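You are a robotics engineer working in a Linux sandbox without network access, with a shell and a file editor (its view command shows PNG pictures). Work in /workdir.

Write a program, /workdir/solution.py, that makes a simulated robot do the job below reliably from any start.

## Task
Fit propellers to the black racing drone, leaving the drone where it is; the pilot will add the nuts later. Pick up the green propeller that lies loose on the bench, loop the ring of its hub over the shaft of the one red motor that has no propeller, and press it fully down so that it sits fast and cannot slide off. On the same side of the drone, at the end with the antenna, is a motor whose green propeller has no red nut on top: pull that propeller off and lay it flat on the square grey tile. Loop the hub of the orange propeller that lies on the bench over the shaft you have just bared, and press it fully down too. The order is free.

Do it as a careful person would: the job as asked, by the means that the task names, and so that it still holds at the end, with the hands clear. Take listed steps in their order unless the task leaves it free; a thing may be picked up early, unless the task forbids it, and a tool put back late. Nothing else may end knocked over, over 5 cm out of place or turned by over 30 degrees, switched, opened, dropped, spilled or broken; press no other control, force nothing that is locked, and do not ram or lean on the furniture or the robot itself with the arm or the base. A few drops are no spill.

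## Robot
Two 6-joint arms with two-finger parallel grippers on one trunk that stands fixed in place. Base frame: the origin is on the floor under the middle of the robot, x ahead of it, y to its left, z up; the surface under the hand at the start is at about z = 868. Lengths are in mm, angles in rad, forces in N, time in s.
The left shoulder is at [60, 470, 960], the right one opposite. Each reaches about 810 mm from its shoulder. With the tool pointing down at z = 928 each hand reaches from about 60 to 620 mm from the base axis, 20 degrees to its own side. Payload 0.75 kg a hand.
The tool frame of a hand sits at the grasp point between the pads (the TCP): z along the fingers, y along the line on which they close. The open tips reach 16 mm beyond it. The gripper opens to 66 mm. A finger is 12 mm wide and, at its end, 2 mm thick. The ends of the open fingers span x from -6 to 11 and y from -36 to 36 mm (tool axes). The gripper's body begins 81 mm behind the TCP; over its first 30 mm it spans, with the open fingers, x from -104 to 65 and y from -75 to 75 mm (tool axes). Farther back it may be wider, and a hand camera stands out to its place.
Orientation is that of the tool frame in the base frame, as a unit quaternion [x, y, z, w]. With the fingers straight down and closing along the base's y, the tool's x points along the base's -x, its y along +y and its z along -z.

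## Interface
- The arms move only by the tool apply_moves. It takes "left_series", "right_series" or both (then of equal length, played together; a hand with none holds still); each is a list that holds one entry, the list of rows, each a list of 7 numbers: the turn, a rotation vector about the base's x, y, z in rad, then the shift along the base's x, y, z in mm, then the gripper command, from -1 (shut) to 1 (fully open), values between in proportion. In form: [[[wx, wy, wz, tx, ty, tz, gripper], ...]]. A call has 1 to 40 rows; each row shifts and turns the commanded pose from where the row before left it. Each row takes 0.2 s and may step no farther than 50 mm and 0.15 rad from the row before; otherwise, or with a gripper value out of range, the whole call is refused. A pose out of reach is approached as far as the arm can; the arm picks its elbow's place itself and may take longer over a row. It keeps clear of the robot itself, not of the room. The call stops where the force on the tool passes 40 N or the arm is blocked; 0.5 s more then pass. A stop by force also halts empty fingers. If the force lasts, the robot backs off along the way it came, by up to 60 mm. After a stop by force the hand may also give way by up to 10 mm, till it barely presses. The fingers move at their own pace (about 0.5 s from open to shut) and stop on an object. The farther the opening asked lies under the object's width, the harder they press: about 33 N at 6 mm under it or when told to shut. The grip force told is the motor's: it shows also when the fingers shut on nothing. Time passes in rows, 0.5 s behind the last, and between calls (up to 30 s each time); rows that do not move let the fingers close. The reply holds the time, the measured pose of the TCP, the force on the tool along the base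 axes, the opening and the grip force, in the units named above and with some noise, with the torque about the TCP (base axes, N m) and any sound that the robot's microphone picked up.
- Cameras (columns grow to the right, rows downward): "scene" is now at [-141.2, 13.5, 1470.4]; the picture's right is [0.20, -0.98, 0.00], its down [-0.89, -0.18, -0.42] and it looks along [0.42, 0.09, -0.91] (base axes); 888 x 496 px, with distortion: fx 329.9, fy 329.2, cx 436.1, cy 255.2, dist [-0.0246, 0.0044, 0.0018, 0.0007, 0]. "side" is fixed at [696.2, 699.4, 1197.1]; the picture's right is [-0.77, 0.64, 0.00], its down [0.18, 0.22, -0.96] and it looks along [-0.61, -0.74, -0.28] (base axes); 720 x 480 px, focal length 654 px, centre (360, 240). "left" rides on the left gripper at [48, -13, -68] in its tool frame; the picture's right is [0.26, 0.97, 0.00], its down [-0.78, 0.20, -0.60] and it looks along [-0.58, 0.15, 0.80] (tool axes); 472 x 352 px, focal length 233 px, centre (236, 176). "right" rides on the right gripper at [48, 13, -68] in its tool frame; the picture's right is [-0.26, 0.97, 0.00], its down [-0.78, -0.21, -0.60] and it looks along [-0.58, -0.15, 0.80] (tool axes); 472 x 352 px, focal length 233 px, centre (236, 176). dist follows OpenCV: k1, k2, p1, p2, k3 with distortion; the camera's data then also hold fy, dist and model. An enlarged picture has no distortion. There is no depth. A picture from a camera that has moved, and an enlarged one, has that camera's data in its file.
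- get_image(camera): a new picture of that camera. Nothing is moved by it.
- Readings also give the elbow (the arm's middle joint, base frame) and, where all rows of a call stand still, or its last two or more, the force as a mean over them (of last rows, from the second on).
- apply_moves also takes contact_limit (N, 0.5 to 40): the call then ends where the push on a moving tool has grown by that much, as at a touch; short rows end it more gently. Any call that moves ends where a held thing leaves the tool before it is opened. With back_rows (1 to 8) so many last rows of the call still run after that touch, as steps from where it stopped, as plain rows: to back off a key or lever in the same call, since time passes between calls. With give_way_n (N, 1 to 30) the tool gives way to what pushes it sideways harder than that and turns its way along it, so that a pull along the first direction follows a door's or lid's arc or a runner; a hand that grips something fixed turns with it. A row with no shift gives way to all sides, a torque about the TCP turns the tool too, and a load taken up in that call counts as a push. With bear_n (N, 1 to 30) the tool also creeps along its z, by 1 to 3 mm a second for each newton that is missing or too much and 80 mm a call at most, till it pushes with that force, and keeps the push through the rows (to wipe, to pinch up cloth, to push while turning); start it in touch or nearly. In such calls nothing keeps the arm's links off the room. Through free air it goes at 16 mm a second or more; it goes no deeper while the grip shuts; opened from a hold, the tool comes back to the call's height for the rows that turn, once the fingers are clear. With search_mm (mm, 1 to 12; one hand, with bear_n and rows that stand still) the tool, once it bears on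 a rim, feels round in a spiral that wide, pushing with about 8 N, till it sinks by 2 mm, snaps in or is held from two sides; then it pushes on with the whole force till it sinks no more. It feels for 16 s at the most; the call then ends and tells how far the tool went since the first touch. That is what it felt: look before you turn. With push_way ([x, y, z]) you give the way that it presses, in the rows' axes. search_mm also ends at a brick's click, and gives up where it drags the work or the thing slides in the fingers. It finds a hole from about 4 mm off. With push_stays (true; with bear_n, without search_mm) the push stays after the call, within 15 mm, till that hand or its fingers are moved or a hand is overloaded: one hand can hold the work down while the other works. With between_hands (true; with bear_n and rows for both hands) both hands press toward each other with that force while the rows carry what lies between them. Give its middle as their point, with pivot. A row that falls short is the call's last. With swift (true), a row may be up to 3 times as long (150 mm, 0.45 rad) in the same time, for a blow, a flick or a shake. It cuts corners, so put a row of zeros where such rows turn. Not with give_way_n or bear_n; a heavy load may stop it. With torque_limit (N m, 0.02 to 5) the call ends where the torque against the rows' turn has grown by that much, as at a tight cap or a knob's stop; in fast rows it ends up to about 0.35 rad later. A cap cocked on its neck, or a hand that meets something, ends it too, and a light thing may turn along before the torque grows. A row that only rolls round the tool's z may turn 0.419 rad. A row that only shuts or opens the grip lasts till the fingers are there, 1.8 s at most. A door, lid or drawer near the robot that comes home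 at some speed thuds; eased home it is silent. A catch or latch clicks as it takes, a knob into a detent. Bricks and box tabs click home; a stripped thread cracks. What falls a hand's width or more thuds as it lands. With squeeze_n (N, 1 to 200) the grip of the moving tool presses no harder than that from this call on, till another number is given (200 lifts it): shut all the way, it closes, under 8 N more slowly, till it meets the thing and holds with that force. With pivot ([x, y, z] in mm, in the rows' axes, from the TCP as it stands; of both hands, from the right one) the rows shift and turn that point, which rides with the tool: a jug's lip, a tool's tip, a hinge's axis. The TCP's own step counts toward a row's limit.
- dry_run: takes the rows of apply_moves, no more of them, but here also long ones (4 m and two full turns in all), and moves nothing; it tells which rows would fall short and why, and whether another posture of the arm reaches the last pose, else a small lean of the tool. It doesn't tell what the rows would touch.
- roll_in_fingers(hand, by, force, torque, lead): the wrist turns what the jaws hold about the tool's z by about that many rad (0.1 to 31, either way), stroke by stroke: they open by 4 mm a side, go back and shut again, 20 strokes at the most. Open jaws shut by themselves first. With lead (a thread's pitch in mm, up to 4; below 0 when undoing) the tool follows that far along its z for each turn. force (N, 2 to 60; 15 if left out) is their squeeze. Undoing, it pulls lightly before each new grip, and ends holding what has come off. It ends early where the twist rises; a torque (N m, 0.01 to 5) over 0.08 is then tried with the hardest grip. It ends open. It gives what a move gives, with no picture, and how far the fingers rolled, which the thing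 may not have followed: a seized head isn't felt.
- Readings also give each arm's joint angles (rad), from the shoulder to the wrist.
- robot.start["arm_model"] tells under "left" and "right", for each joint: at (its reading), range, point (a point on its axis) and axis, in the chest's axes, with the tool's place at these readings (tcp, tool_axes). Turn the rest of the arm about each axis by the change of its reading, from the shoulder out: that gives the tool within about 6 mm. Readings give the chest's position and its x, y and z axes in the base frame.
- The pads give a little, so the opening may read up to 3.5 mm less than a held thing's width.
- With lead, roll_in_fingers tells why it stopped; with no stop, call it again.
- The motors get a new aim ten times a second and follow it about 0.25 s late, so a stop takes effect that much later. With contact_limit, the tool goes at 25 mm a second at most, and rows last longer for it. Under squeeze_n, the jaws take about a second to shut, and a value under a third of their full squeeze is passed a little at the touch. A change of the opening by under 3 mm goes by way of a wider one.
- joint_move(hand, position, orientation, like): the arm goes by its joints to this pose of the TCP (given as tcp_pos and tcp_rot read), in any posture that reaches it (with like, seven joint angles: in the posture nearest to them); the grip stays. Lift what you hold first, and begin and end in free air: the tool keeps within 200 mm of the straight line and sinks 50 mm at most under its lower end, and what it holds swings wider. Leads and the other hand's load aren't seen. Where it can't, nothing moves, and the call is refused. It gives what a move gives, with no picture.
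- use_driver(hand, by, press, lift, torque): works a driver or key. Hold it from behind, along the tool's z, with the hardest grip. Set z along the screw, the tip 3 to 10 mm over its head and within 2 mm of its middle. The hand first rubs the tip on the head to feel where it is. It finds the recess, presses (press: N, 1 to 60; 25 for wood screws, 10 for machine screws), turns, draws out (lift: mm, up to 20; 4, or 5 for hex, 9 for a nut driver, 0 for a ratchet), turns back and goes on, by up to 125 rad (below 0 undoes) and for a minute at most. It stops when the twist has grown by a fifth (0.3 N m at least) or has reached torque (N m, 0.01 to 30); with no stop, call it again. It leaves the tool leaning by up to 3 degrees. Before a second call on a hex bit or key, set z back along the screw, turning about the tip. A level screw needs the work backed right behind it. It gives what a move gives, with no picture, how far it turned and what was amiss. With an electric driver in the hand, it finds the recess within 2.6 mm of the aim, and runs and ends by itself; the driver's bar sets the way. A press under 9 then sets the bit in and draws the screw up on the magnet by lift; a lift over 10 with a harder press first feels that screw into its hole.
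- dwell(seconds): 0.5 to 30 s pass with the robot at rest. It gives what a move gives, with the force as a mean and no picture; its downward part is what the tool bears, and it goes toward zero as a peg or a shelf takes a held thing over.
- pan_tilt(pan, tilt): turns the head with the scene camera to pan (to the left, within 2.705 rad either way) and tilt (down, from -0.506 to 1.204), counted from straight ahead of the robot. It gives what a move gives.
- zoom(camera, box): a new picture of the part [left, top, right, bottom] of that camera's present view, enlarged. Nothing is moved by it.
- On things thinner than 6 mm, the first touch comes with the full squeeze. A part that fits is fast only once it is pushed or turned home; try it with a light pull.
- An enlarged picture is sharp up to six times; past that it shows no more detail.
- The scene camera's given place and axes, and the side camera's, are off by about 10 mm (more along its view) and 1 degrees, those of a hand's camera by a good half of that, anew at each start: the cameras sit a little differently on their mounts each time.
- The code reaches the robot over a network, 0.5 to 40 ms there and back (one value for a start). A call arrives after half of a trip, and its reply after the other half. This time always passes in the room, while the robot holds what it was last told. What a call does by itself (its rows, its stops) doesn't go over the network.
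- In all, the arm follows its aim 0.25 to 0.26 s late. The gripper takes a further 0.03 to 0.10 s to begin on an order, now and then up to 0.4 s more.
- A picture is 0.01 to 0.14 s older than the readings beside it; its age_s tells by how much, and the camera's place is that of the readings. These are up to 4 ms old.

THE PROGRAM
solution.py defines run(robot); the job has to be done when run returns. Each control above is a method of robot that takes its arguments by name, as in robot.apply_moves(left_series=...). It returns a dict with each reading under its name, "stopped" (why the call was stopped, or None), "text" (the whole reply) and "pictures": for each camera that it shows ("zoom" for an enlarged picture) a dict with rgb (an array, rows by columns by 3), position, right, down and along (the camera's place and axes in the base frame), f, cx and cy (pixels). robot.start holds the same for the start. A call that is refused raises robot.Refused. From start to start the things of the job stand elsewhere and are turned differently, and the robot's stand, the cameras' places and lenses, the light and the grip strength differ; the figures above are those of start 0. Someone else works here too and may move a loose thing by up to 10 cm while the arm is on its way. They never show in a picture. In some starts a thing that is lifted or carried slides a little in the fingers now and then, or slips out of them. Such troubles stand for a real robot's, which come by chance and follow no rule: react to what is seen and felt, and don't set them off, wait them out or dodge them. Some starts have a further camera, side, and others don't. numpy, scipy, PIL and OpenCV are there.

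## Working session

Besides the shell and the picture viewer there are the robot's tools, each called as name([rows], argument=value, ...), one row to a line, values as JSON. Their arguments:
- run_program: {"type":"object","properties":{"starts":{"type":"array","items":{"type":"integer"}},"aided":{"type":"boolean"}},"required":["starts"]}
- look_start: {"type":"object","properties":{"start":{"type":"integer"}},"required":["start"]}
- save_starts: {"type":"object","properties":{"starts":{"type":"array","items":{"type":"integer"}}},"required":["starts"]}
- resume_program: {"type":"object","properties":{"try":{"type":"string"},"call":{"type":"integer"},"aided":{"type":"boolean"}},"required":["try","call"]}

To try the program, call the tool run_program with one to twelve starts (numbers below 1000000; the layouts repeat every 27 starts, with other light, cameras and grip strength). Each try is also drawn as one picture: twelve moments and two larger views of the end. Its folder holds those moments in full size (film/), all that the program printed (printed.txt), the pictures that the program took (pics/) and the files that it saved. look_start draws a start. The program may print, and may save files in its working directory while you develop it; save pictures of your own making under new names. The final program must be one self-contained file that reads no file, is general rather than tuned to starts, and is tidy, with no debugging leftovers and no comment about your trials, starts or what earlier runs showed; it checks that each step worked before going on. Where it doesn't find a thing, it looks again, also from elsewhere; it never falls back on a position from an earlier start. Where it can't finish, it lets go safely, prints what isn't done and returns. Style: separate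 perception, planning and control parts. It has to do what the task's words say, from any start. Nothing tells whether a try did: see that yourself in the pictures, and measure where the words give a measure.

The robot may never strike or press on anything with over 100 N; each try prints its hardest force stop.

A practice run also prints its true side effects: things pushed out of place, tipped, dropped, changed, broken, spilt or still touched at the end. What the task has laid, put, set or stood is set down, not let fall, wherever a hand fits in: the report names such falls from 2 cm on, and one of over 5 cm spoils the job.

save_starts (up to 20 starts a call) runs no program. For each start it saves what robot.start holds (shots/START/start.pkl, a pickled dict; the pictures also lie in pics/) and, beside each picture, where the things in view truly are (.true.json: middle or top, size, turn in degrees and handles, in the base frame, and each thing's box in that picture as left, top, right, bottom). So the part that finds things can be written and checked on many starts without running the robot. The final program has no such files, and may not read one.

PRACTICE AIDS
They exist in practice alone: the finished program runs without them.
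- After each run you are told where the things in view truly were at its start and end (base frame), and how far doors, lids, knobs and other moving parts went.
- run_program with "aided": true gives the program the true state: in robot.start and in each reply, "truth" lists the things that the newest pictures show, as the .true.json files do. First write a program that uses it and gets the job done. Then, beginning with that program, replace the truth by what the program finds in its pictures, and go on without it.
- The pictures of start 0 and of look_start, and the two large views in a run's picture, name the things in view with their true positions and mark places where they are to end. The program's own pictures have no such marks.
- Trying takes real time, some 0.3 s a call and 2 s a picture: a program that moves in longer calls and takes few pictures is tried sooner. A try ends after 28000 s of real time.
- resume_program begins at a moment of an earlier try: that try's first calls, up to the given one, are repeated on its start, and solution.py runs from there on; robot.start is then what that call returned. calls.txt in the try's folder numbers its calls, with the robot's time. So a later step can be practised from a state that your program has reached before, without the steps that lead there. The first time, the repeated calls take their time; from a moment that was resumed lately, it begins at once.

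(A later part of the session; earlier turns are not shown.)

run_program(starts=[0,2,5,7], aided=true)

```text
start 0: the program ran to its end; ended at 1848 s after 1111 calls; force stops 0; side effects: none; picture: runs/035_start0/film.png
truly, at the start (base frame, mm): front left motor middle [183.0, 89.0, 889.0], turned to -0.0 degrees (shut 0.0, open 360.0); rear left propeller middle [310.0, -25.0, 901.0], turned -90.0 degrees; fireproof tile middle [299.0, 375.0, 871.0], turned -90.0 degrees; rear left motor middle [298.0, -30.0, 889.0], turned to -0.0 degrees (shut 0.0, open 360.0); drone antenna middle [404.0, 41.0, 940.0], turned -135.0 degrees; racing drone middle [321.0, 99.0, 887.0], turned -135.0 degrees; drone battery socket middle [396.0, 11.0, 889.0], turned to -0.0 degrees (shut 0.0, open 25.0); front right propeller nut middle [357.0, 244.0, 905.0], turned -85.0 degrees; front right propeller middle [350.0, 255.0, 899.0], turned -85.0 degrees; rear right propeller nut middle [448.0, 112.0, 908.0], turned -90.0 degrees; front right motor middle [345.0, 239.0, 890.0], turned to -0.0 degrees (shut 0.0, open 360.0); rear right propeller middle [447.0, 98.0, 901.0], turned -90.0 degrees; front left propeller middle [305.0, -172.0, 873.0], turned -30.0 degrees; rear right motor middle [448.0, 112.0, 889.0], turned to -0.0 degrees (shut 0.0, open 360.0); anticlockwise spare propeller middle [339.0, -285.0, 873.0], turned -90.0 degrees; plywood strip middle [452.0, -133.0, 877.0], turned -117.0 degrees
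truly, at the end (base frame, mm): front left motor middle [189.0, 82.0, 889.0], turned to -20.1 degrees (shut 0.0, open 360.0); rear left propeller middle [295.0, 386.0, 879.0], turned 42.0 degrees; fireproof tile middle [298.0, 376.0, 871.0], turned -90.0 degrees; rear left motor middle [311.0, -29.0, 889.0], turned to -106.3 degrees (shut 0.0, open 360.0); front right propeller nut middle [353.0, 248.0, 905.0], turned -82.0 degrees; front right propeller middle [345.0, 259.0, 899.0], turned -82.0 degrees; front right motor middle [341.0, 242.0, 890.0], turned to -0.0 degrees (shut 0.0, open 360.0); rear right propeller nut middle [451.0, 122.0, 908.0], turned -87.0 degrees; pencil middle [420.0, 460.0, 872.0], turned -30.0 degrees; rear right propeller middle [451.0, 107.0, 901.0], turned -87.0 degrees; racing drone middle [326.0, 101.0, 887.0], turned -131.0 degrees; drone antenna middle [412.0, 48.0, 940.0], turned -131.0 degrees; rear right motor middle [451.0, 122.0, 889.0], turned to -0.1 degrees (shut 0.0, open 360.0); sanding sponge middle [528.0, 216.0, 881.0]; tape measure middle [504.0, -196.0, 881.0], turned -114.0 degrees; tape measure hook middle [517.0, -216.0, 881.0], slid to -0.0 (shut 0.0, open 50.0)
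truly, parts that move: front left motor turns from 0 (shut) to 360 (open) degrees: -0 at the start, -20.1 to -0 on the way, -20.1 at the end; rear left motor turns from 0 (shut) to 360 (open) degrees: -0 at the start, -115 to 0.6 on the way, -106.3 at the end; drone battery socket turns from 0 (shut) to 25 (open) degrees: -0 at the start, -0.3 to -0 on the way, -0.3 at the end; front right motor turns from 0 (shut) to 360 (open) degrees: -0 at the start, -0 to -0 on the way, -0 at the end; rear right motor turns from 0 (shut) to 360 (open) degrees: -0 at the start, -0.1 to -0 on the way, -0.1 at the end; tape measure hook slides from 0 (shut) to 50 (open) mm: -0 at the start, -0 to -0 on the way, -0 at the end; kitchen scale tare button slides from 0 (shut) to 2 (open) mm: -0 at the start, -0 to -0 on the way, -0 at the end
The propeller of the rear motor is laid on the tile.
The green propeller is fitted.
The orange propeller is fitted.
END t=1840 calls 1111 cpu 106
#66 heard: pop; #80 heard: thud; #81 TROUBLE TEST RELEASE ('green', 1) at [284. 285. 983.]; #82 TROUBLE the green propeller has left the fingers; #256 TROUBLE TEST RELEASE ('green', -1) at [302. -52. 934.]; #257 TROUBLE the green propeller has left the fingers; #394 heard: snap; #679 TROUBLE TEST RELEASE ('orange', 1) at [289. -74. 941.]; #680 TROUBLE the orange propeller has left the fingers; #818 heard: snap; #820 heard: pop; #832 TROUBLE the orange hub is not where it was; #871 heard: snap; #881 heard: pop

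start 2: the program ran to its end; ended at 1145 s after 731 calls; force stops 0; side effects: none; picture: runs/035_start2/film.png
truly, at the start (base frame, mm): front left motor middle [283.0, 89.0, 889.0], turned to -0.0 degrees (shut 0.0, open 360.0); rear left propeller middle [410.0, -25.0, 901.0], turned -90.0 degrees; fireproof tile middle [399.0, 375.0, 871.0], turned -90.0 degrees; rear left motor middle [398.0, -30.0, 889.0], turned to -0.0 degrees (shut 0.0, open 360.0); racing drone middle [421.0, 99.0, 887.0], turned -135.0 degrees; front right propeller nut middle [457.0, 244.0, 905.0], turned -85.0 degrees; front right propeller middle [450.0, 255.0, 899.0], turned -85.0 degrees; front right motor middle [445.0, 239.0, 890.0], turned to -0.0 degrees (shut 0.0, open 360.0); drone antenna middle [504.0, 40.0, 940.0], turned -135.0 degrees; front left propeller middle [405.0, -172.0, 873.0], turned -30.0 degrees; rear right propeller nut middle [548.0, 112.0, 908.0], turned -90.0 degrees; drone battery socket middle [496.0, 11.0, 889.0], turned to -0.0 degrees (shut 0.0, open 25.0); rear right propeller middle [547.0, 97.0, 901.0], turned -90.0 degrees; rear right motor middle [548.0, 112.0, 889.0], turned to -0.0 degrees (shut 0.0, open 360.0); tape wad middle [585.0, 151.0, 871.0], turned -90.0 degrees; anticlockwise spare propeller middle [439.0, -285.0, 873.0], turned -90.0 degrees
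truly, at the end (base frame, mm): front left motor middle [287.0, 92.0, 889.0], turned to 0.4 degrees (shut 0.0, open 360.0); rear left propeller middle [409.0, 374.0, 879.0], turned -48.0 degrees; fireproof tile middle [398.0, 375.0, 871.0], turned -90.0 degrees; rear left motor middle [402.0, -27.0, 889.0], turned to 7.8 degrees (shut 0.0, open 360.0); front right propeller nut middle [461.0, 246.0, 905.0], turned -86.0 degrees; front right propeller middle [454.0, 258.0, 899.0], turned -86.0 degrees; front right motor middle [449.0, 242.0, 890.0], turned to -0.0 degrees (shut 0.0, open 360.0); front left propeller middle [299.0, 92.0, 901.0], turned -64.0 degrees; racing drone middle [425.0, 102.0, 887.0], turned -135.0 degrees; pencil middle [520.0, 460.0, 872.0], turned -30.0 degrees; anticlockwise spare propeller middle [393.0, -36.0, 901.0], turned -70.0 degrees; drone antenna middle [508.0, 43.0, 940.0], turned -135.0 degrees; rear right propeller nut middle [552.0, 115.0, 908.0], turned -90.0 degrees; rear right propeller middle [550.0, 100.0, 901.0], turned -90.0 degrees; rear right motor middle [552.0, 115.0, 889.0], turned to 0.0 degrees (shut 0.0, open 360.0); plywood strip middle [552.0, -134.0, 877.0], turned -117.0 degrees
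truly, parts that move: front left motor turns from 0 (shut) to 360 (open) degrees: -0 at the start, -0 to 5.2 on the way, 0.4 at the end; rear left motor turns from 0 (shut) to 360 (open) degrees: -0 at the start, -7.2 to 12.2 on the way, 7.8 at the end; front right motor turns from 0 (shut) to 360 (open) degrees: -0 at the start, -0 to -0 on the way, -0 at the end; drone battery socket turns from 0 (shut) to 25 (open) degrees: -0 at the start, -0.3 to -0 on the way, -0.3 at the end; rear right motor turns from 0 (shut) to 360 (open) degrees: -0 at the start, -0 to 0.1 on the way, 0 at the end; kitchen scale tare button slides from 0 (shut) to 2 (open) mm: -0 at the start, -0 to -0 on the way, -0 at the end; tape measure hook slides from 0 (shut) to 50 (open) mm: -0 at the start, -0 to -0 on the way, -0 at the end
The propeller of the rear motor is laid on the tile.
The green propeller is fitted.
The orange propeller is fitted.
END t=1140 calls 731 cpu 68
#81 heard: pop; #93 heard: thud; #94 TROUBLE TEST RELEASE ('green', 1) at [384. 250. 983.]; #95 TROUBLE the green propeller has left the fingers; #318 TROUBLE TEST RELEASE ('green', -1) at [391. -43. 934.]; #319 TROUBLE the green propeller has left the fingers; #468 heard: snap; #577 TROUBLE TEST RELEASE ('orange', 1) at [391. -89. 936.]; #578 TROUBLE the orange propeller has left the fingers; #715 heard: snap

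start 5: the program ran to its end; ended at 1782 s after 1091 calls; force stops 0; side effects: none; picture: runs/035_start5/film.png
truly, at the start (base frame, mm): front left motor middle [233.0, 139.0, 889.0], turned to -0.0 degrees (shut 0.0, open 360.0); rear left propeller middle [360.0, 25.0, 901.0], turned -90.0 degrees; fireproof tile middle [349.0, 425.0, 871.0], turned -90.0 degrees; rear left motor middle [348.0, 20.0, 889.0], turned to -0.0 degrees (shut 0.0, open 360.0); front right propeller nut middle [407.0, 294.0, 905.0], turned -85.0 degrees; front right propeller middle [400.0, 305.0, 899.0], turned -85.0 degrees; front right motor middle [395.0, 289.0, 890.0], turned to -0.0 degrees (shut 0.0, open 360.0); racing drone middle [371.0, 149.0, 887.0], turned -135.0 degrees; front left propeller middle [355.0, -122.0, 873.0], turned -30.0 degrees; drone antenna middle [454.0, 90.0, 940.0], turned -135.0 degrees; rear right propeller nut middle [498.0, 162.0, 908.0], turned -90.0 degrees; rear right propeller middle [497.0, 147.0, 901.0], turned -90.0 degrees; rear right motor middle [498.0, 162.0, 889.0], turned to -0.0 degrees (shut 0.0, open 360.0); drone battery socket middle [446.0, 61.0, 889.0], turned to -0.0 degrees (shut 0.0, open 25.0); anticlockwise spare propeller middle [389.0, -235.0, 873.0], turned -90.0 degrees; tape wad middle [535.0, 201.0, 871.0], turned -90.0 degrees
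truly, at the end (base frame, mm): front left motor middle [245.0, 133.0, 889.0], turned to -20.4 degrees (shut 0.0, open 360.0); rear left propeller middle [363.0, 430.0, 879.0], turned -68.0 degrees; fireproof tile middle [349.0, 425.0, 871.0], turned -90.0 degrees; rear left motor middle [358.0, 13.0, 889.0], turned to -4.4 degrees (shut 0.0, open 360.0); front right propeller nut middle [420.0, 286.0, 905.0], turned -77.0 degrees; front right propeller middle [411.0, 297.0, 901.0], turned -77.0 degrees; front right motor middle [409.0, 282.0, 890.0], turned to 11.1 degrees (shut 0.0, open 360.0); front left propeller middle [257.0, 132.0, 901.0], turned -71.0 degrees; racing drone middle [383.0, 142.0, 887.0], turned -135.0 degrees; drone antenna middle [465.0, 82.0, 940.0], turned -135.0 degrees; rear right propeller nut middle [510.0, 153.0, 908.0], turned -91.0 degrees; rear right propeller middle [508.0, 139.0, 901.0], turned -91.0 degrees; rear right motor middle [510.0, 153.0, 889.0], turned to -0.1 degrees (shut 0.0, open 360.0); tape wad middle [535.0, 201.0, 871.0], turned -90.0 degrees; sanding sponge middle [579.0, 265.0, 881.0]; pencil middle [470.0, 510.0, 872.0], turned -30.0 degrees
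truly, parts that move: front left motor turns from 0 (shut) to 360 (open) degrees: -0 at the start, -20.4 to -0 on the way, -20.4 at the end; rear left motor turns from 0 (shut) to 360 (open) degrees: -0 at the start, -4.4 to 5.8 on the way, -4.4 at the end; front right motor turns from 0 (shut) to 360 (open) degrees: -0 at the start, -0 to 11.1 on the way, 11.1 at the end; rear right motor turns from 0 (shut) to 360 (open) degrees: -0 at the start, -0.1 to -0 on the way, -0.1 at the end; drone battery socket turns from 0 (shut) to 25 (open) degrees: -0 at the start, -0.3 to -0 on the way, -0.3 at the end; kitchen scale tare button slides from 0 (shut) to 2 (open) mm: -0 at the start, -0 to -0 on the way, -0 at the end; tape measure hook slides from 0 (shut) to 50 (open) mm: -0 at the start, -0 to -0 on the way, -0 at the end
The propeller of the rear motor is laid on the tile.
The green propeller is fitted.
The orange propeller is fitted.
END t=1777 calls 1091 cpu 107
#84 heard: pop; #97 TROUBLE TEST RELEASE ('green', 1) at [339. 229. 980.]; #98 TROUBLE the green propeller has left the fingers; #190 TROUBLE the fingers do not get down round the green hub; #208 TROUBLE the propeller of the rear motor is not to be seen; #359 TROUBLE TEST RELEASE ('green', -1) at [355.  82. 931.]; #360 TROUBLE the green propeller has left the fingers; #438 STOP stopped in row 4 (left hand): the held thing left the tool; the comman; #438 TROUBLE the left arm was stopped: stopped in row 4 (left hand): the ; #439 TROUBLE the green propeller has left the fingers; #493 TROUBLE the fingers do not get down round the green hub; #633 TROUBLE the fingers do not get down round the green hub; #823 heard: snap; #900 TROUBLE TEST RELEASE ('orange', 1) at [346. -34. 938.]

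start 7: the program ran to its end; ended at 1305 s after 966 calls; force stops 0; side effects: prop rl on the floor; prop rl was dropped, not set down; rear left propeller was let fall 92 cm into its place; picture: runs/035_start7/film.png
truly, at the start (base frame, mm): front left motor middle [233.0, 89.0, 889.0], turned to -0.0 degrees (shut 0.0, open 360.0); rear left propeller middle [360.0, -25.0, 901.0], turned -90.0 degrees; fireproof tile middle [349.0, 375.0, 871.0], turned -90.0 degrees; rear left motor middle [348.0, -30.0, 889.0], turned to -0.0 degrees (shut 0.0, open 360.0); front left propeller middle [355.0, -172.0, 873.0], turned -30.0 degrees; racing drone middle [371.0, 99.0, 887.0], turned -135.0 degrees; drone antenna middle [454.0, 41.0, 940.0], turned -135.0 degrees; drone battery socket middle [446.0, 11.0, 889.0], turned to -0.0 degrees (shut 0.0, open 25.0); front right propeller nut middle [407.0, 244.0, 905.0], turned -85.0 degrees; front right propeller middle [400.0, 255.0, 899.0], turned -85.0 degrees; front right motor middle [395.0, 239.0, 890.0], turned to -0.0 degrees (shut 0.0, open 360.0); rear right propeller nut middle [498.0, 112.0, 908.0], turned -90.0 degrees; anticlockwise spare propeller middle [389.0, -285.0, 873.0], turned -90.0 degrees; rear right propeller middle [497.0, 98.0, 901.0], turned -90.0 degrees; plywood strip middle [502.0, -133.0, 877.0], turned -117.0 degrees; rear right motor middle [498.0, 112.0, 889.0], turned to -0.0 degrees (shut 0.0, open 360.0)
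truly, at the end (base frame, mm): front left motor middle [232.0, 92.0, 889.0], turned to -2.9 degrees (shut 0.0, open 360.0); rear left propeller middle [123.0, 264.0, 5.0], turned -20.0 degrees; fireproof tile middle [378.0, 381.0, 871.0], turned -90.0 degrees; rear left motor middle [347.0, -27.0, 889.0], turned to -6.2 degrees (shut 0.0, open 360.0); front right propeller nut middle [406.0, 247.0, 905.0], turned -85.0 degrees; front right propeller middle [399.0, 258.0, 899.0], turned -85.0 degrees; front right motor middle [394.0, 242.0, 890.0], turned to 0.0 degrees (shut 0.0, open 360.0); front left propeller middle [227.0, 103.0, 901.0], turned 48.0 degrees; racing drone middle [370.0, 102.0, 887.0], turned -135.0 degrees; rear right propeller nut middle [497.0, 115.0, 908.0], turned -90.0 degrees; drone antenna middle [453.0, 44.0, 940.0], turned -135.0 degrees; pencil middle [470.0, 460.0, 872.0], turned -30.0 degrees; rear right propeller middle [495.0, 101.0, 901.0], turned -90.0 degrees; rear right motor middle [497.0, 115.0, 889.0], turned to -0.0 degrees (shut 0.0, open 360.0); plywood strip middle [502.0, -133.0, 877.0], turned -117.0 degrees; tape measure middle [554.0, -196.0, 881.0], turned -114.0 degrees
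truly, parts that move: front left motor turns from 0 (shut) to 360 (open) degrees: -0 at the start, -2.9 to 12.4 on the way, -2.9 at the end; rear left motor turns from 0 (shut) to 360 (open) degrees: -0 at the start, -6.3 to -0 on the way, -6.2 at the end; drone battery socket turns from 0 (shut) to 25 (open) degrees: -0 at the start, -0.3 to -0 on the way, -0.3 at the end; front right motor turns from 0 (shut) to 360 (open) degrees: -0 at the start, -0 to -0 on the way, 0 at the end; rear right motor turns from 0 (shut) to 360 (open) degrees: -0 at the start, -0 to -0 on the way, -0 at the end; kitchen scale tare button slides from 0 (shut) to 2 (open) mm: -0 at the start, -0 to -0 on the way, -0 at the end; tape measure hook slides from 0 (shut) to 50 (open) mm: -0 at the start, -0 to -0 on the way, -0 at the end
The propeller of the rear motor is not laid on the tile: the propeller of the rear motor is not to be seen.
The green propeller is fitted.
The orange propeller is fitted.
END t=1305 calls 966 cpu 117
#83 heard: pop; #94 heard: thud; #95 TROUBLE TEST RELEASE ('green', 1) at [357. 234. 982.]; #96 TROUBLE the green propeller has left the fingers; #116 TROUBLE the propeller of the rear motor is not to be seen; #137 TROUBLE the left camera does not find the green propeller; #158 TROUBLE the propeller of the rear motor is not to be seen; #178 TROUBLE the propeller of the rear motor is not to be seen; #198 TROUBLE the propeller of the rear motor is not to be seen; #218 TROUBLE the propeller of the rear motor is not to be seen; #238 TROUBLE the propeller of the rear motor is not to be seen; #396 TROUBLE TEST RELEASE ('green', -1) at [300.  24. 938.]; #397 TROUBLE the green propeller has left the fingers; #628 heard: snap
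```

```bash
cd /workdir; for s in 0 2 5 7; do echo == $s; grep -h "FOUND\|swivel\|SUNK\|TROUBLE\|heard\|swing" runs/035_start$s/log.txt | grep -v "has left\|not to be seen" | sed 's/  */ /g; s/sense.*mounted False//; s/sense.*mounted True/M/; s/FOUND \[[^]]*\]/F/; s/swivel/sw/; s/TROUBLE/T/; s/swing.*/swing/; s/\. / /g; s/heard: //' | awk '/ sw /{n++; if(n%2==0)next} {printf "%s; ", substr($0,1,48)}'; echo; done
```

```text
== 0
#1 swing; #2 swing; #34 F tilt [-2.7 -1.2] q 0.78 M; #34 sw 8 [37 20.] room -4; #65 SUNK [0.09 0.18 0.73]; #66 pop; #80 thud; #81 T TEST RELEASE ('green', 1) at [284 285 983.; #101 F tilt [-22 -2.7] q 0.65 ; #102 sw -75 [ 30 -110.] room 26; #105 swing; #157 SUNK [0.18 0.23 0.53]; #201 F tilt [0.2 0.1] q 0.80 ; #202 sw -57 [ 49 -100.] room 26; #248 SUNK [0.03 0.01 0.52]; #256 T TEST RELEASE ('green', -1) at [302 -52 93; #267 F tilt [ 0.3 -0.1] q 0.80 ; #268 sw -8 [ 23 -19.] room 15; #322 SUNK [-0.05 0.03 1.07]; #394 snap; #413 F tilt [ 0.1 -0.2] q 0.65 ; #414 sw -27 [ 28 -71.] room 26; #544 SUNK [-0.09 -0.01 1.73]; #545 sw -26 [ 28 -70.] room 26; #668 SUNK [-0.05 -0.07 0.64]; #679 T TEST RELEASE ('orange', 1) at [289 -74 94; #690 F tilt [-24.1 -2.5] q 0.66 ; #691 sw 59 [24 83.] room 23; #694 swing; #735 SUNK [-0.31 -0.09 0.53]; #818 snap; #820 pop; #830 F tilt [0 0.4] q 0.52 M; #830 sw 18 [35 37.] room -5; #832 T the orange hub is not where it was; #840 F tilt [0 0.3] q 0.50 M; #843 sw 19 [35 37.] room -5; #871 snap; #877 SUNK [-0.05 -0.21 0.45]; #881 pop; #891 F tilt [ 0.7 -0.1] q 0.52 M; #894 sw 18 [35 36.] room -6; #956 SUNK [ 0.01 -0.01 0.47]; #983 F tilt [ 0.4 -0.1] q 0.46 M; #986 swing; #990 sw -10 [ 33 -19.] room -6; #1035 SUNK [-0.03 0.49 0.52]; #1054 pop; #1062 F tilt [-0.3 -0.4] q 0.50 M; #1065 sw -32 [ 42 -58.] room -5; #1095 SUNK [ 0.22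 -0.07 0.63]; #1096 snap; 
== 2
#1 swing; #2 swing; #34 F tilt [2.1 2.2] q 0.68 M; #34 sw 12 [41 18.] room -4; #78 SUNK [-0.23 -0.14 0.44]; #81 pop; #93 thud; #94 T TEST RELEASE ('green', 1) at [384 250 983.; #114 F tilt [1.4 8.1] q 0.85 ; #115 sw 32 [23 64.] room 19; #211 SUNK [-0.09 -0 0.74]; #254 F tilt [-0.2 2 ] q 0.79 ; #255 sw -45 [ 45 -83.] room 25; #310 SUNK [-0.05 0.08 0.49]; #318 T TEST RELEASE ('green', -1) at [391 -43 93; #329 F tilt [1.1 1.5] q 0.79 ; #330 sw 52 [57 74.] room 26; #363 SUNK [0.29 0.01 0.42]; #468 snap; #487 F tilt [0.1 1.9] q 0.63 ; #488 sw -17 [ 26 -47.] room 26; #566 SUNK [-0.03 0.09 0.4 ]; #577 T TEST RELEASE ('orange', 1) at [391 -89 93; #588 F tilt [-0.4 2.3] q 0.59 ; #589 sw -26 [ 37 -52.] room 16; #642 SUNK [-0.05 0.02 0.27]; #715 snap; 
== 5
#1 swing; #2 swing; #34 F tilt [-0.2 -0.3] q 0.75 M; #34 sw 9 [34 20.] room -4; #81 SUNK [-0.21 0.04 0.39]; #84 pop; #97 T TEST RELEASE ('green', 1) at [339 229 980.; #117 F tilt [-1.6 21.6] q 0.80 ; #118 sw 13 [ 11 -94.] room 2; #121 swing; #185 SUNK [-0.08 -0.24 1.49]; #190 T the fingers do not get down round the gre; #219 F tilt [ 1.3 23.8] q 0.78 ; #220 sw 2 [ 22 -89.] room 10; #252 SUNK [0.92 1.69 0.17]; #304 F tilt [-0.3 -0.7] q 0.77 ; #305 sw -57 [ 50 -94.] room 25; #348 SUNK [1.09 0.28 0.54]; #359 T TEST RELEASE ('green', -1) at [355 82 931; #370 F tilt [-17.3 4.3] q 0.80 ; #371 sw -38 [ 19 -82.] room 4; #433 SUNK [-0.31 0.36 0.81]; #438 T the left arm was stopped: stopped in row ; #449 F tilt [-18.1 8.8] q 0.75 ; #450 sw -28 [ 11 -102.] room -2; #492 SUNK [3.75 0.18 2.34]; #493 T the fingers do not get down round the gre; #501 F tilt [-17.7 3.4] q 0.79 ; #502 sw -32 [ 15 -68.] room 2; #632 SUNK [ 0.16 -0.49 10.34]; #633 T the fingers do not get down round the gre; #641 F tilt [-17.3 2.7]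 q 0.78 ; #642 sw 85 [ 70 129.] room 5; #645 swing; #691 SUNK [0.41 0.23 0.59]; #823 snap; #842 F tilt [-0.1 -1.3] q 0.59 ; #843 sw -30 [ 30 -68.] room 25; #889 SUNK [0.7 0.64 0.83]; #900 T TEST RELEASE ('orange', 1) at [346 -34 93; #911 F tilt [ 0.5 -0.9] q 0.69 ; #912 sw 68 [74 85.] room 20; #999 SUNK [0.3 0.69 0.36]; #1075 snap; 
== 7
#1 swing; #2 swing; #44 F tilt [2.3 0.7] q 0.79 M; #44 sw 12 [39 18.] room -5; #80 SUNK [0.33 0.03 0.36]; #83 pop; #94 thud; #95 T TEST RELEASE ('green', 1) at [357 234 982.; #131 F tilt [36 15.3] q 0.52 M; #137 F tilt [34.1 24.7] q 0.19 ; #137 T the left camera does not find the green p; #263 F tilt [0 0.] q 0.98 ; #264 sw -51 [ 45 -93.] room 26; #293 SUNK [ 0.29 -0.47 0.61]; #298 sw -51 [ 43 -99.] room 23; #385 SUNK [0.72 0.15 0.82]; #396 T TEST RELEASE ('green', -1) at [300 24 938; #407 F tilt [-26.4 -4.2] q 0.78 ; #408 sw -1 [28 68.] room -5; #483 SUNK [0.17 0.41 0.45]; #628 snap; #649 F tilt [ 0.9 -0.1] q 0.56 ; #650 sw -23 [ 25 -62.] room 27; #687 SUNK [0.66 0.6 1.02]; #698 T TEST RELEASE ('orange', 1) at [323 -74 93; #709 F tilt [0.7 0.9] q 0.65 ; #710 sw -19 [ 28 -44.] room 27; #739 SUNK [0.27 0.46 0.45]; #814 snap; 
```

```bash
cd /workdir; awk '{n=substr($1,2)+0} (n>=810&&n<=822)||(n>=877&&n<=884)||(n>=956&&n<=975)||(n>=1035&&n<=1055)||(n>=1095&&n<=1102)' runs/035_start0/log.txt | grep -v " hub \|ring moved\|travel\|tile\|props\|creep" | sed 's/  */ /g' | cut -c1-100
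```

```text
#810 load err [ 0.18 -0.04 0.67] tilt [31.3 -0.6] w 12.0 20.1
#810 beside [0.04 0.11] above -3.0
#810 PRESS_HOME t=1349 front left mot [184. 87. 889.] rear left prop [295. 386. 879.] rear left moto
#811 nudge [-0.1 -0.1 -2.5] got [-0.3 -0. -2.6] F [2.5 1.2 6.1]
#812 nudge [ 0.2 -0.2 -2.5] got [-0.3 0.5 -0.6] F [1.1 0.2 6.1]
#813 nudge [ 0.5 -0.7 -2.5] got [-0.1 0.3 -1.9] F [1.9 0.2 7.4]
#814 nudge [ 0.6 -1. -2.5] got [ 0.2 -0.4 -1.6] F [-0.2 1.2 7.2]
#815 nudge [ 0.4 -0.6 -2.5] got [ 0.2 -0.3 -2.1] F [1. 1.7 6.1]
#816 nudge [ 0.2 -0.4 -2.5] got [ 0.3 0. -2.4] F [-0.2 1.6 6.1]
#817 nudge [-0.1 -0.4 -2.5] got [ 0.2 -0. -2. ] F [ 0.9 -1.1 6.1]
#818 heard: snap
#818 nudge [-0.4 -0.4 -2.5] got [ 0.5 0.7 -1. ] F [2.7 0.5 9.3]
#819 nudge [-0.9 -1.1 -1.5] got [0.1 0.2 0. ] F [4.1 2.1 9.6]
#819 LET_GO t=1365 front left mot [185. 87. 889.] rear left prop [295. 386. 879.] rear left moto [30
#820 heard: pop
#820 grip 26.0 26.0 0.0
#821 nudge [0.3 0.6 5.1] got [-2.5 -2. 0.4] F [-3.3 -5.5 -5.3]
#822 nudge [ 2.8 2.9 19.8] got [ 2.8 3. 17. ] F [ 0.5 2. -8.7]
#877 SUNK [-0.05 -0.21 0.45]
#878 grip 7.5 12.0 24.1
#879 load err [-0.03 -0.08 0.78] tilt [30.2 -0.8] w 12.0 24.1
#879 PRESS_HOME t=1455 front left mot [186. 88. 889.] rear left prop [295. 386. 879.] rear left moto
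#880 nudge [ 0. -0. -1.5] got [1. 0.5 0. ] F [4.1 2.5 8.4]
#880 LET_GO t=1457 front left mot [186. 88. 889.] rear left prop [295. 386. 879.] rear left moto [30
#881 heard: pop
#881 grip 26.0 26.0 0.0
#882 nudge [0.1 0.4 4.9] got [-1. -2. 0.8] F [-4.2 -7.1 -4.3]
#883 nudge [ 0.8 2.5 19.1] got [ 1.5 2.8 17.6] F [ 1.3 1.3 -9.1]
#956 SUNK [ 0.01 -0.01 0.47]
#957 grip 7.5 12.0 20.3
#958 load err [0.83 0.13 1.07] tilt [29.9 -2.2] w 12.0 20.3
#958 PRESS_HOME t=1592 front left mot [186. 89. 889.] rear left prop [295. 386. 879.] rear left moto
#959 nudge [ 0. -0. -2.5] got [ 0.4 1.5 -0.2] F [5.5 6.2 9.9]
#960 nudge [-0.4 -1.6 -2.5] got [ 0. 0.1 -0. ] F [ 4.8 7.4 10.3]
#961 nudge [-0.4 -1.7 -2.5] got [-0. 0. -0.1] F [ 5.1 8.3 10.2]
#962 nudge [-0.4 -1.7 -2.5] got [ 0.1 0.2 -0.1] F [ 3.1 7. 13.1]
#963 nudge [-0.4 -1.9 -2.5] got [-0.1 -0. -0.1] F [ 6.1 10.8 12.1]
#964 nudge [-0.4 -1.9 -2.5] got [ 0. -0. -0.1] F [ 6.3 11.5 12.6]
#965 nudge [-0.4 -1.9 -2.5] got [0. 0. 0.] F [ 3.4 8.7 12.3]
#966 nudge [-0.4 -1.9 -2.5] got [ 0. -0.2 0. ] F [ 5.6 15. 12.3]
#967 nudge [-0.4 -1.7 -2.5] got [0.4 0. 0. ] F [ 5.9 13.7 11.3]
#968 nudge [-0.8 -1.8 -2.5] got [-0.1 -0.3 -0.1] F [ 6.8 14.9 13.8]
#969 nudge [-0.7 -1.5 -2.5] got [-0.5 -1.1 0.1] F [ 5.8 11.6 15.2]
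#970 nudge [-0.2 -0.5 -2.5] got [ 0. 0. -0.1] F [ 4.5 10.7 16.8]
#971 nudge [-0.2 -0.5 -2.5] got [0.1 0.1 0. ] F [ 5.6 7.2 18.6]
#972 nudge [-0.3 -0.7 -2.5] got [-0.1 0.1 -0.1] F [ 5. 8.8 19.3]
#972 LET_GO t=1617 front left mot [186. 88. 888.] rear left prop [295. 386. 879.] rear left moto [30
#973 grip 26.0 25.5 0.1
#974 nudge [ 2.3 -0.3 5.2] got [-0.3 -4.2 -0.6] F [-8. -9.2 4.7]
#975 nudge [ 2. 3.3 20.7] got [ 4.5 1.4 19.2] F [-2.2 -2.4 -6.6]
#1035 SUNK [-0.03 0.49 0.52]
#1036 grip 7.5 12.0 20.2
#1037 load err [1.02 0.11 1.29] tilt [29.3 -2.6] w 12.0 20.2
#1037 PRESS_HOME t=1730 front left mot [189. 87. 889.] rear left prop [295. 386. 879.] rear left mot
#1038 nudge [ 0. -0. -2.5] got [ 1.5 1.4 -0.5] F [-0.3 2.6 10.5]
#1039 nudge [-1.5 -1.5 -2.5] got [ 0.2 0.2 -0. ] F [ 3.2 7.7 11.3]
#1040 nudge [-1.7 -1.6 -2.5] got [-0.1 -0.3 0.1] F [ 7.3 13.5 8.7]
#1041 nudge [-1.6 -1.4 -2.5] got [-0.1 -0.2 -0.1] F [ 9.3 13.2 10.2]
#1042 nudge [-1.5 -1.2 -2.5] got [-0.2 -0.1 0. ] F [ 8.4 12.7 9.2]
#1043 nudge [-1.3 -1.1 -2.5] got [-0.1 -0. -0. ] F [ 9.2 12.5 9.6]
#1044 nudge [-1.2 -1.1 -2.5] got [-0.4 -0. -0.1] F [10.4 13.4 11.1]
#1045 nudge [-0.9 -1.1 -2.5] got [-0.3 -0.3 -0.2] F [10. 13. 12.2]
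#1046 nudge [-0.6 -0.8 -2.5] got [-0.1 0. -0.1] F [ 8.9 11. 14.2]
#1047 nudge [-0.5 -0.8 -2.5] got [ 0. 0.1 -0.1] F [ 7.1 10.1 14.6]
#1048 nudge [-0.6 -0.9 -2.5] got [-0. 0. 0.] F [ 6.9 7.5 16.8]
#1049 nudge [-0.6 -0.9 -2.5] got [-0.1 0.1 -0.1] F [ 6.9 8.4 17.6]
#1050 nudge [-0.5 -1. -2.5] got [-0.1 0. -0.1] F [ 5.1 8.6 18. ]
#1051 nudge [-0.4 -1.1 -2.5] got [ 0.1 0. -0.1] F [ 3.5 8.1 18.7]
#1051 LET_GO t=1755 front left mot [189. 87. 889.] rear left prop [295. 386. 879.] rear left moto [3
#1052 grip 26.0 25.8 0.0
#1053 nudge [ 2.3 -0.9 4.6] got [-2. -4. 0.2] F [-4.6 -3.8 4.2]
#1054 heard: pop
#1054 nudge [ 3.8 2.7 19.4] got [ 6.1 0.6 19.9] F [-2.9 -4.2 -7. ]
#1095 SUNK [ 0.22 -0.07 0.63]
#1096 heard: snap
#1096 grip 7.5 12.0 24.9
#1097 load err [0.33 0. 0.67] tilt [31. -1.6] w 12.0 24.9
#1097 PRESS_HOME t=1828 front left mot [189. 75. 889.] rear left prop [295. 386. 879.] rear left mot
#1098 nudge [-0. -0.1 -1.5] got [-0.1 0.7 0.1] F [0.5 6.2 7. ]
#1098 LET_GO t=1830 front left mot [189. 75. 889.] rear left prop [295. 386. 879.] rear left moto [3
#1099 grip 26.0 26.3 0.4
#1100 nudge [0.1 0.5 5. ] got [-0.7 0.1 3.4] F [-2.7 -8.7 -3.7]
#1101 nudge [ 0.8 0.8 16.6] got [-0.7 1. 13.8] F [ 1. 1. -9.9]
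```

```bash
cd /workdir; grep -h -B2 -A2 "relaxed" runs/032_start*/log.txt | grep -v "LET_GO\|--" | sed 's/  */ /g' | cut -c1-110 | head -40; grep -h -B3 -A3 "pop" runs/031_start20/log.txt | grep -v "LET_GO\|--" | sed 's/  */ /g' | cut -c1-100 | tail -24
```

```text
#93 nudge [-0.7 0.3 -2.5] got [ 1.3 -0.5 -0.5] F [-3.4 -3.4 17.3]
#94 relaxed F [2.1 0. 4. ] [0.19 0.22 0.2 ] moved [ 0.8 -0.9 0.4]
#95 grip 26.0 25.9 0.0
#96 nudge [-0.8 1.1 4.1] got [-2.4 2.2 4.3] F [ 1.6 -1.2 -11.7]
#210 nudge [-0.9 -0.5 -2.5] got [0.5 1.1 0.1] F [ 0. -1.2 13.4]
#211 relaxed F [1.7 1.7 2. ] [ 0.01 -0.02 -0.03] moved [-0.3 0.1 -0.1]
#212 grip 26.0 26.2 0.2
#213 nudge [ 0.6 -0.4 1.6] got [-0.1 -1.8 0. ] F [-0.3 -2.2 -8.6]
#360 nudge [-0.4 -0.8 -1.5] got [-0.1 0. -0.8] F [-1. 2.4 7.8]
#361 relaxed F [ 1.1 -0.6 -0.1] [ 0.03 0.12 -0.01] moved [-0.1 -0. 0. ]
#362 grip 26.0 25.9 0.0
#363 nudge [1.3 0.5 5. ] got [-0.1 0.5 5.6] F [-1.3 -7. -3.9]
#497 heard: pop
#497 relaxed F [ 2.1 1.4 -1.9] [ 0.27 -0.03 0.06] moved [-0.8 0.5 0.1]
#498 grip 26.0 26.2 0.0
#499 nudge [ 2.1 -0.5 5.6] got [ 0.8 -1. 4.8] F [-1.5 -1. -9.9]
#554 nudge [-1.5 -1.4 -1.4] got [-0.1 -0.1 0. ] F [3.4 7.6 2.9]
#555 relaxed F [-0.5 1.8 1.7] [-0.28 -0.1 -0.09] moved [-0.7 -0.2 -0.1]
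#556 grip 26.0 26.5 0.1
#557 nudge [1.4 0.3 5.7] got [ 0.4 -0.8 5. ] F [-2.4 -5.2 -7.7]
#88 nudge [-1.3 -0.2 -2.5] got [ 0.3 -0.3 -0.1] F [-0.3 1.9 12.4]
#89 relaxed F [ 4.2 -2.9 2.1] [0.17 0.23 0.21] moved [ 0.4 -0.6 0. ]
#90 grip 26.0 25.7 0.0
#91 nudge [0.9 1.1 5.8] got [-1.5 1.1 5.7] F [ 0.7 -0.2 -10.4]
#231 heard: pop
#231 relaxed F [-2. -5.5 -1.5] [ 0.1 -0.11 0.08] moved [0.3 0.3 0.4]
#232 grip 26.0 26.2 0.0
#233 nudge [-0. -0.1 5.1] got [0.3 0.2 6.6] F [-2.1 -8.8 -5.6]
#284 nudge [ 0. -0. -1.5] got [ 0.6 -0.7 -0. ] F [ 2.5 -2.1 6.8]
#285 relaxed F [-2.3 0.9 -0.6] [-0.17 -0.25 0.06] moved [-0. -0.3 0.1]
#286 grip 26.0 25.9 0.0
#287 nudge [0.7 0.2 5.2] got [1. 1.6 4.4] F [ -0.1 0. -10.2]
#391 nudge [-0.2 -0.6 -1.5] got [ 0.8 0.3 -0.1] F [1.2 3.8 9. ]
#392 relaxed F [ 3.7 5.2 -0.6] [-0.15 0.11 -0.09] moved [-0.2 -0. 0.1]
#393 grip 26.0 26.2 0.1
#394 nudge [0.8 0.7 5.5] got [0.5 0.6 5.3] F [-2.5 -6.5 -5.1]
#525 nudge [ 0. -0.1 -1.5] got [0.6 0.6 0.2] F [0.2 4.3 9.3]
#526 heard: pop
#526 grip 26.0 26.2 0.1
#527 nudge [0.4 1.1 5.2] got [-1.2 -1.3 0.3] F [-0.3 -6.6 -2.5]
#528 nudge [ 1.4 3.3 19.8] got [ 0.9 5.4 18. ] F [ 0.4 -0.2 -9.7]
#577 hub [302.5 -37.76 893.76] tilt [3.3 1.7] q 0.55
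#578 hub [302.49 -37.77 893.77] tilt [3.4 1.8] q 0.56
#578 SUNK [ 0.31 -0.38 0.36]
#579 heard: pop
#579 grip 9.0 12.3 15.5
#580 hub [303.52 -37.22 894.1 ] tilt [2.5 1.2] q 0.51
#580 hub [303.95 -37.41 894.14] tilt [-1.6 3.1] q 0.53
#581 nudge [ 0.1 -0.1 -2.5] got [ 0.6 0.6 -0.4] F [0.4 2.7 9.8]
#582 nudge [-0.6 -0.7 -1.5] got [ 0.1 0. -0.1] F [0.2 2.3 9.5]
#583 heard: pop
#583 grip 26.0 26.2 0.1
#584 nudge [0.4 0.8 5.3] got [-2.1 -2.2 -1.3] F [-3.5 -9.5 -4.5]
#585 nudge [ 1.8 3.7 21.6] got [ 2.2 4.4 20.2] F [ 0. -0.1 -10.5]
#626 nudge [-1. -1.2 -2.4] got [ 0.5 0.1 -0.2] F [-0.3 3.4 9. ]
#627 nudge [-1.4 -1.4 -1.4] got [ 0. -0.2 -0.1] F [5.1 8.5 4.6]
#628 heard: pop
#628 grip 26.0 26.2 0.0
#629 nudge [0.8 0.8 5.4] got [-3.9 -3.9 -1.4] F [-1.7 -8.2 -5.5]
#630 nudge [ 5.2 5.2 21.8] got [ 4.2 6.6 21.5] F [ 0.4 0.3 -10. ]
```

```bash
cd /workdir && ls && cat mk.sh && wc -l fin/*.py && cat ed.py
```

```text
__pycache__
an1.py
an2.py
an3.py
an4.py
cr.py
dat.py
dv.py
e1.py
e2.py
ed.py
exp1.py
expA.py
expB.py
expC.py
fin
fin_v1
fin_v2
fin_v3
fv.py
gs.sh
kin.py
lay.py
lib0.py
lp.py
mk.sh
mont.py
pics
plot.py
runs
shots
show.py
sl.py
solution.py
src
start0
t1.py
t10.py
t11.py
t12.py
t13.py
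t2.py
t3.py
t4.py
t5.py
t6.py
t7.py
t8.py
t9.py
tb.py
tmp.py
u1.py
u2.py
u3.py
u4.py
v
#!/bin/sh
cd /workdir
if [ "$1" = final ]; then cat fin/p*.py > solution.py; else cat fin/p*.py fin/z_dev.py > solution.py; fi
python -c "import ast;ast.parse(open('solution.py').read())" && python -c "import solution" && wc -l solution.py
  192 fin/p1_geom.py
  138 fin/p2_things.py
  260 fin/p3_fit.py
  102 fin/p4_spot.py
  143 fin/p5_survey.py
  184 fin/p6_plan.py
  231 fin/p7_control.py
  383 fin/p8_skills.py
  170 fin/p9_job.py
   82 fin/z_dev.py
 1885 total
def sub(f, a, b):
    f='/workdir/fin/'+f; s=open(f).read(); assert s.count(a)==1, (f, a[:60], s.count(a)); open(f,'w').write(s.replace(a,b))
def between(f, start, end, new):
    f='/workdir/fin/'+f; s=open(f).read(); i=s.index(start); j=s.index(end,i) if end else len(s); open(f,'w').write(s[:i]+new+s[j:])
```

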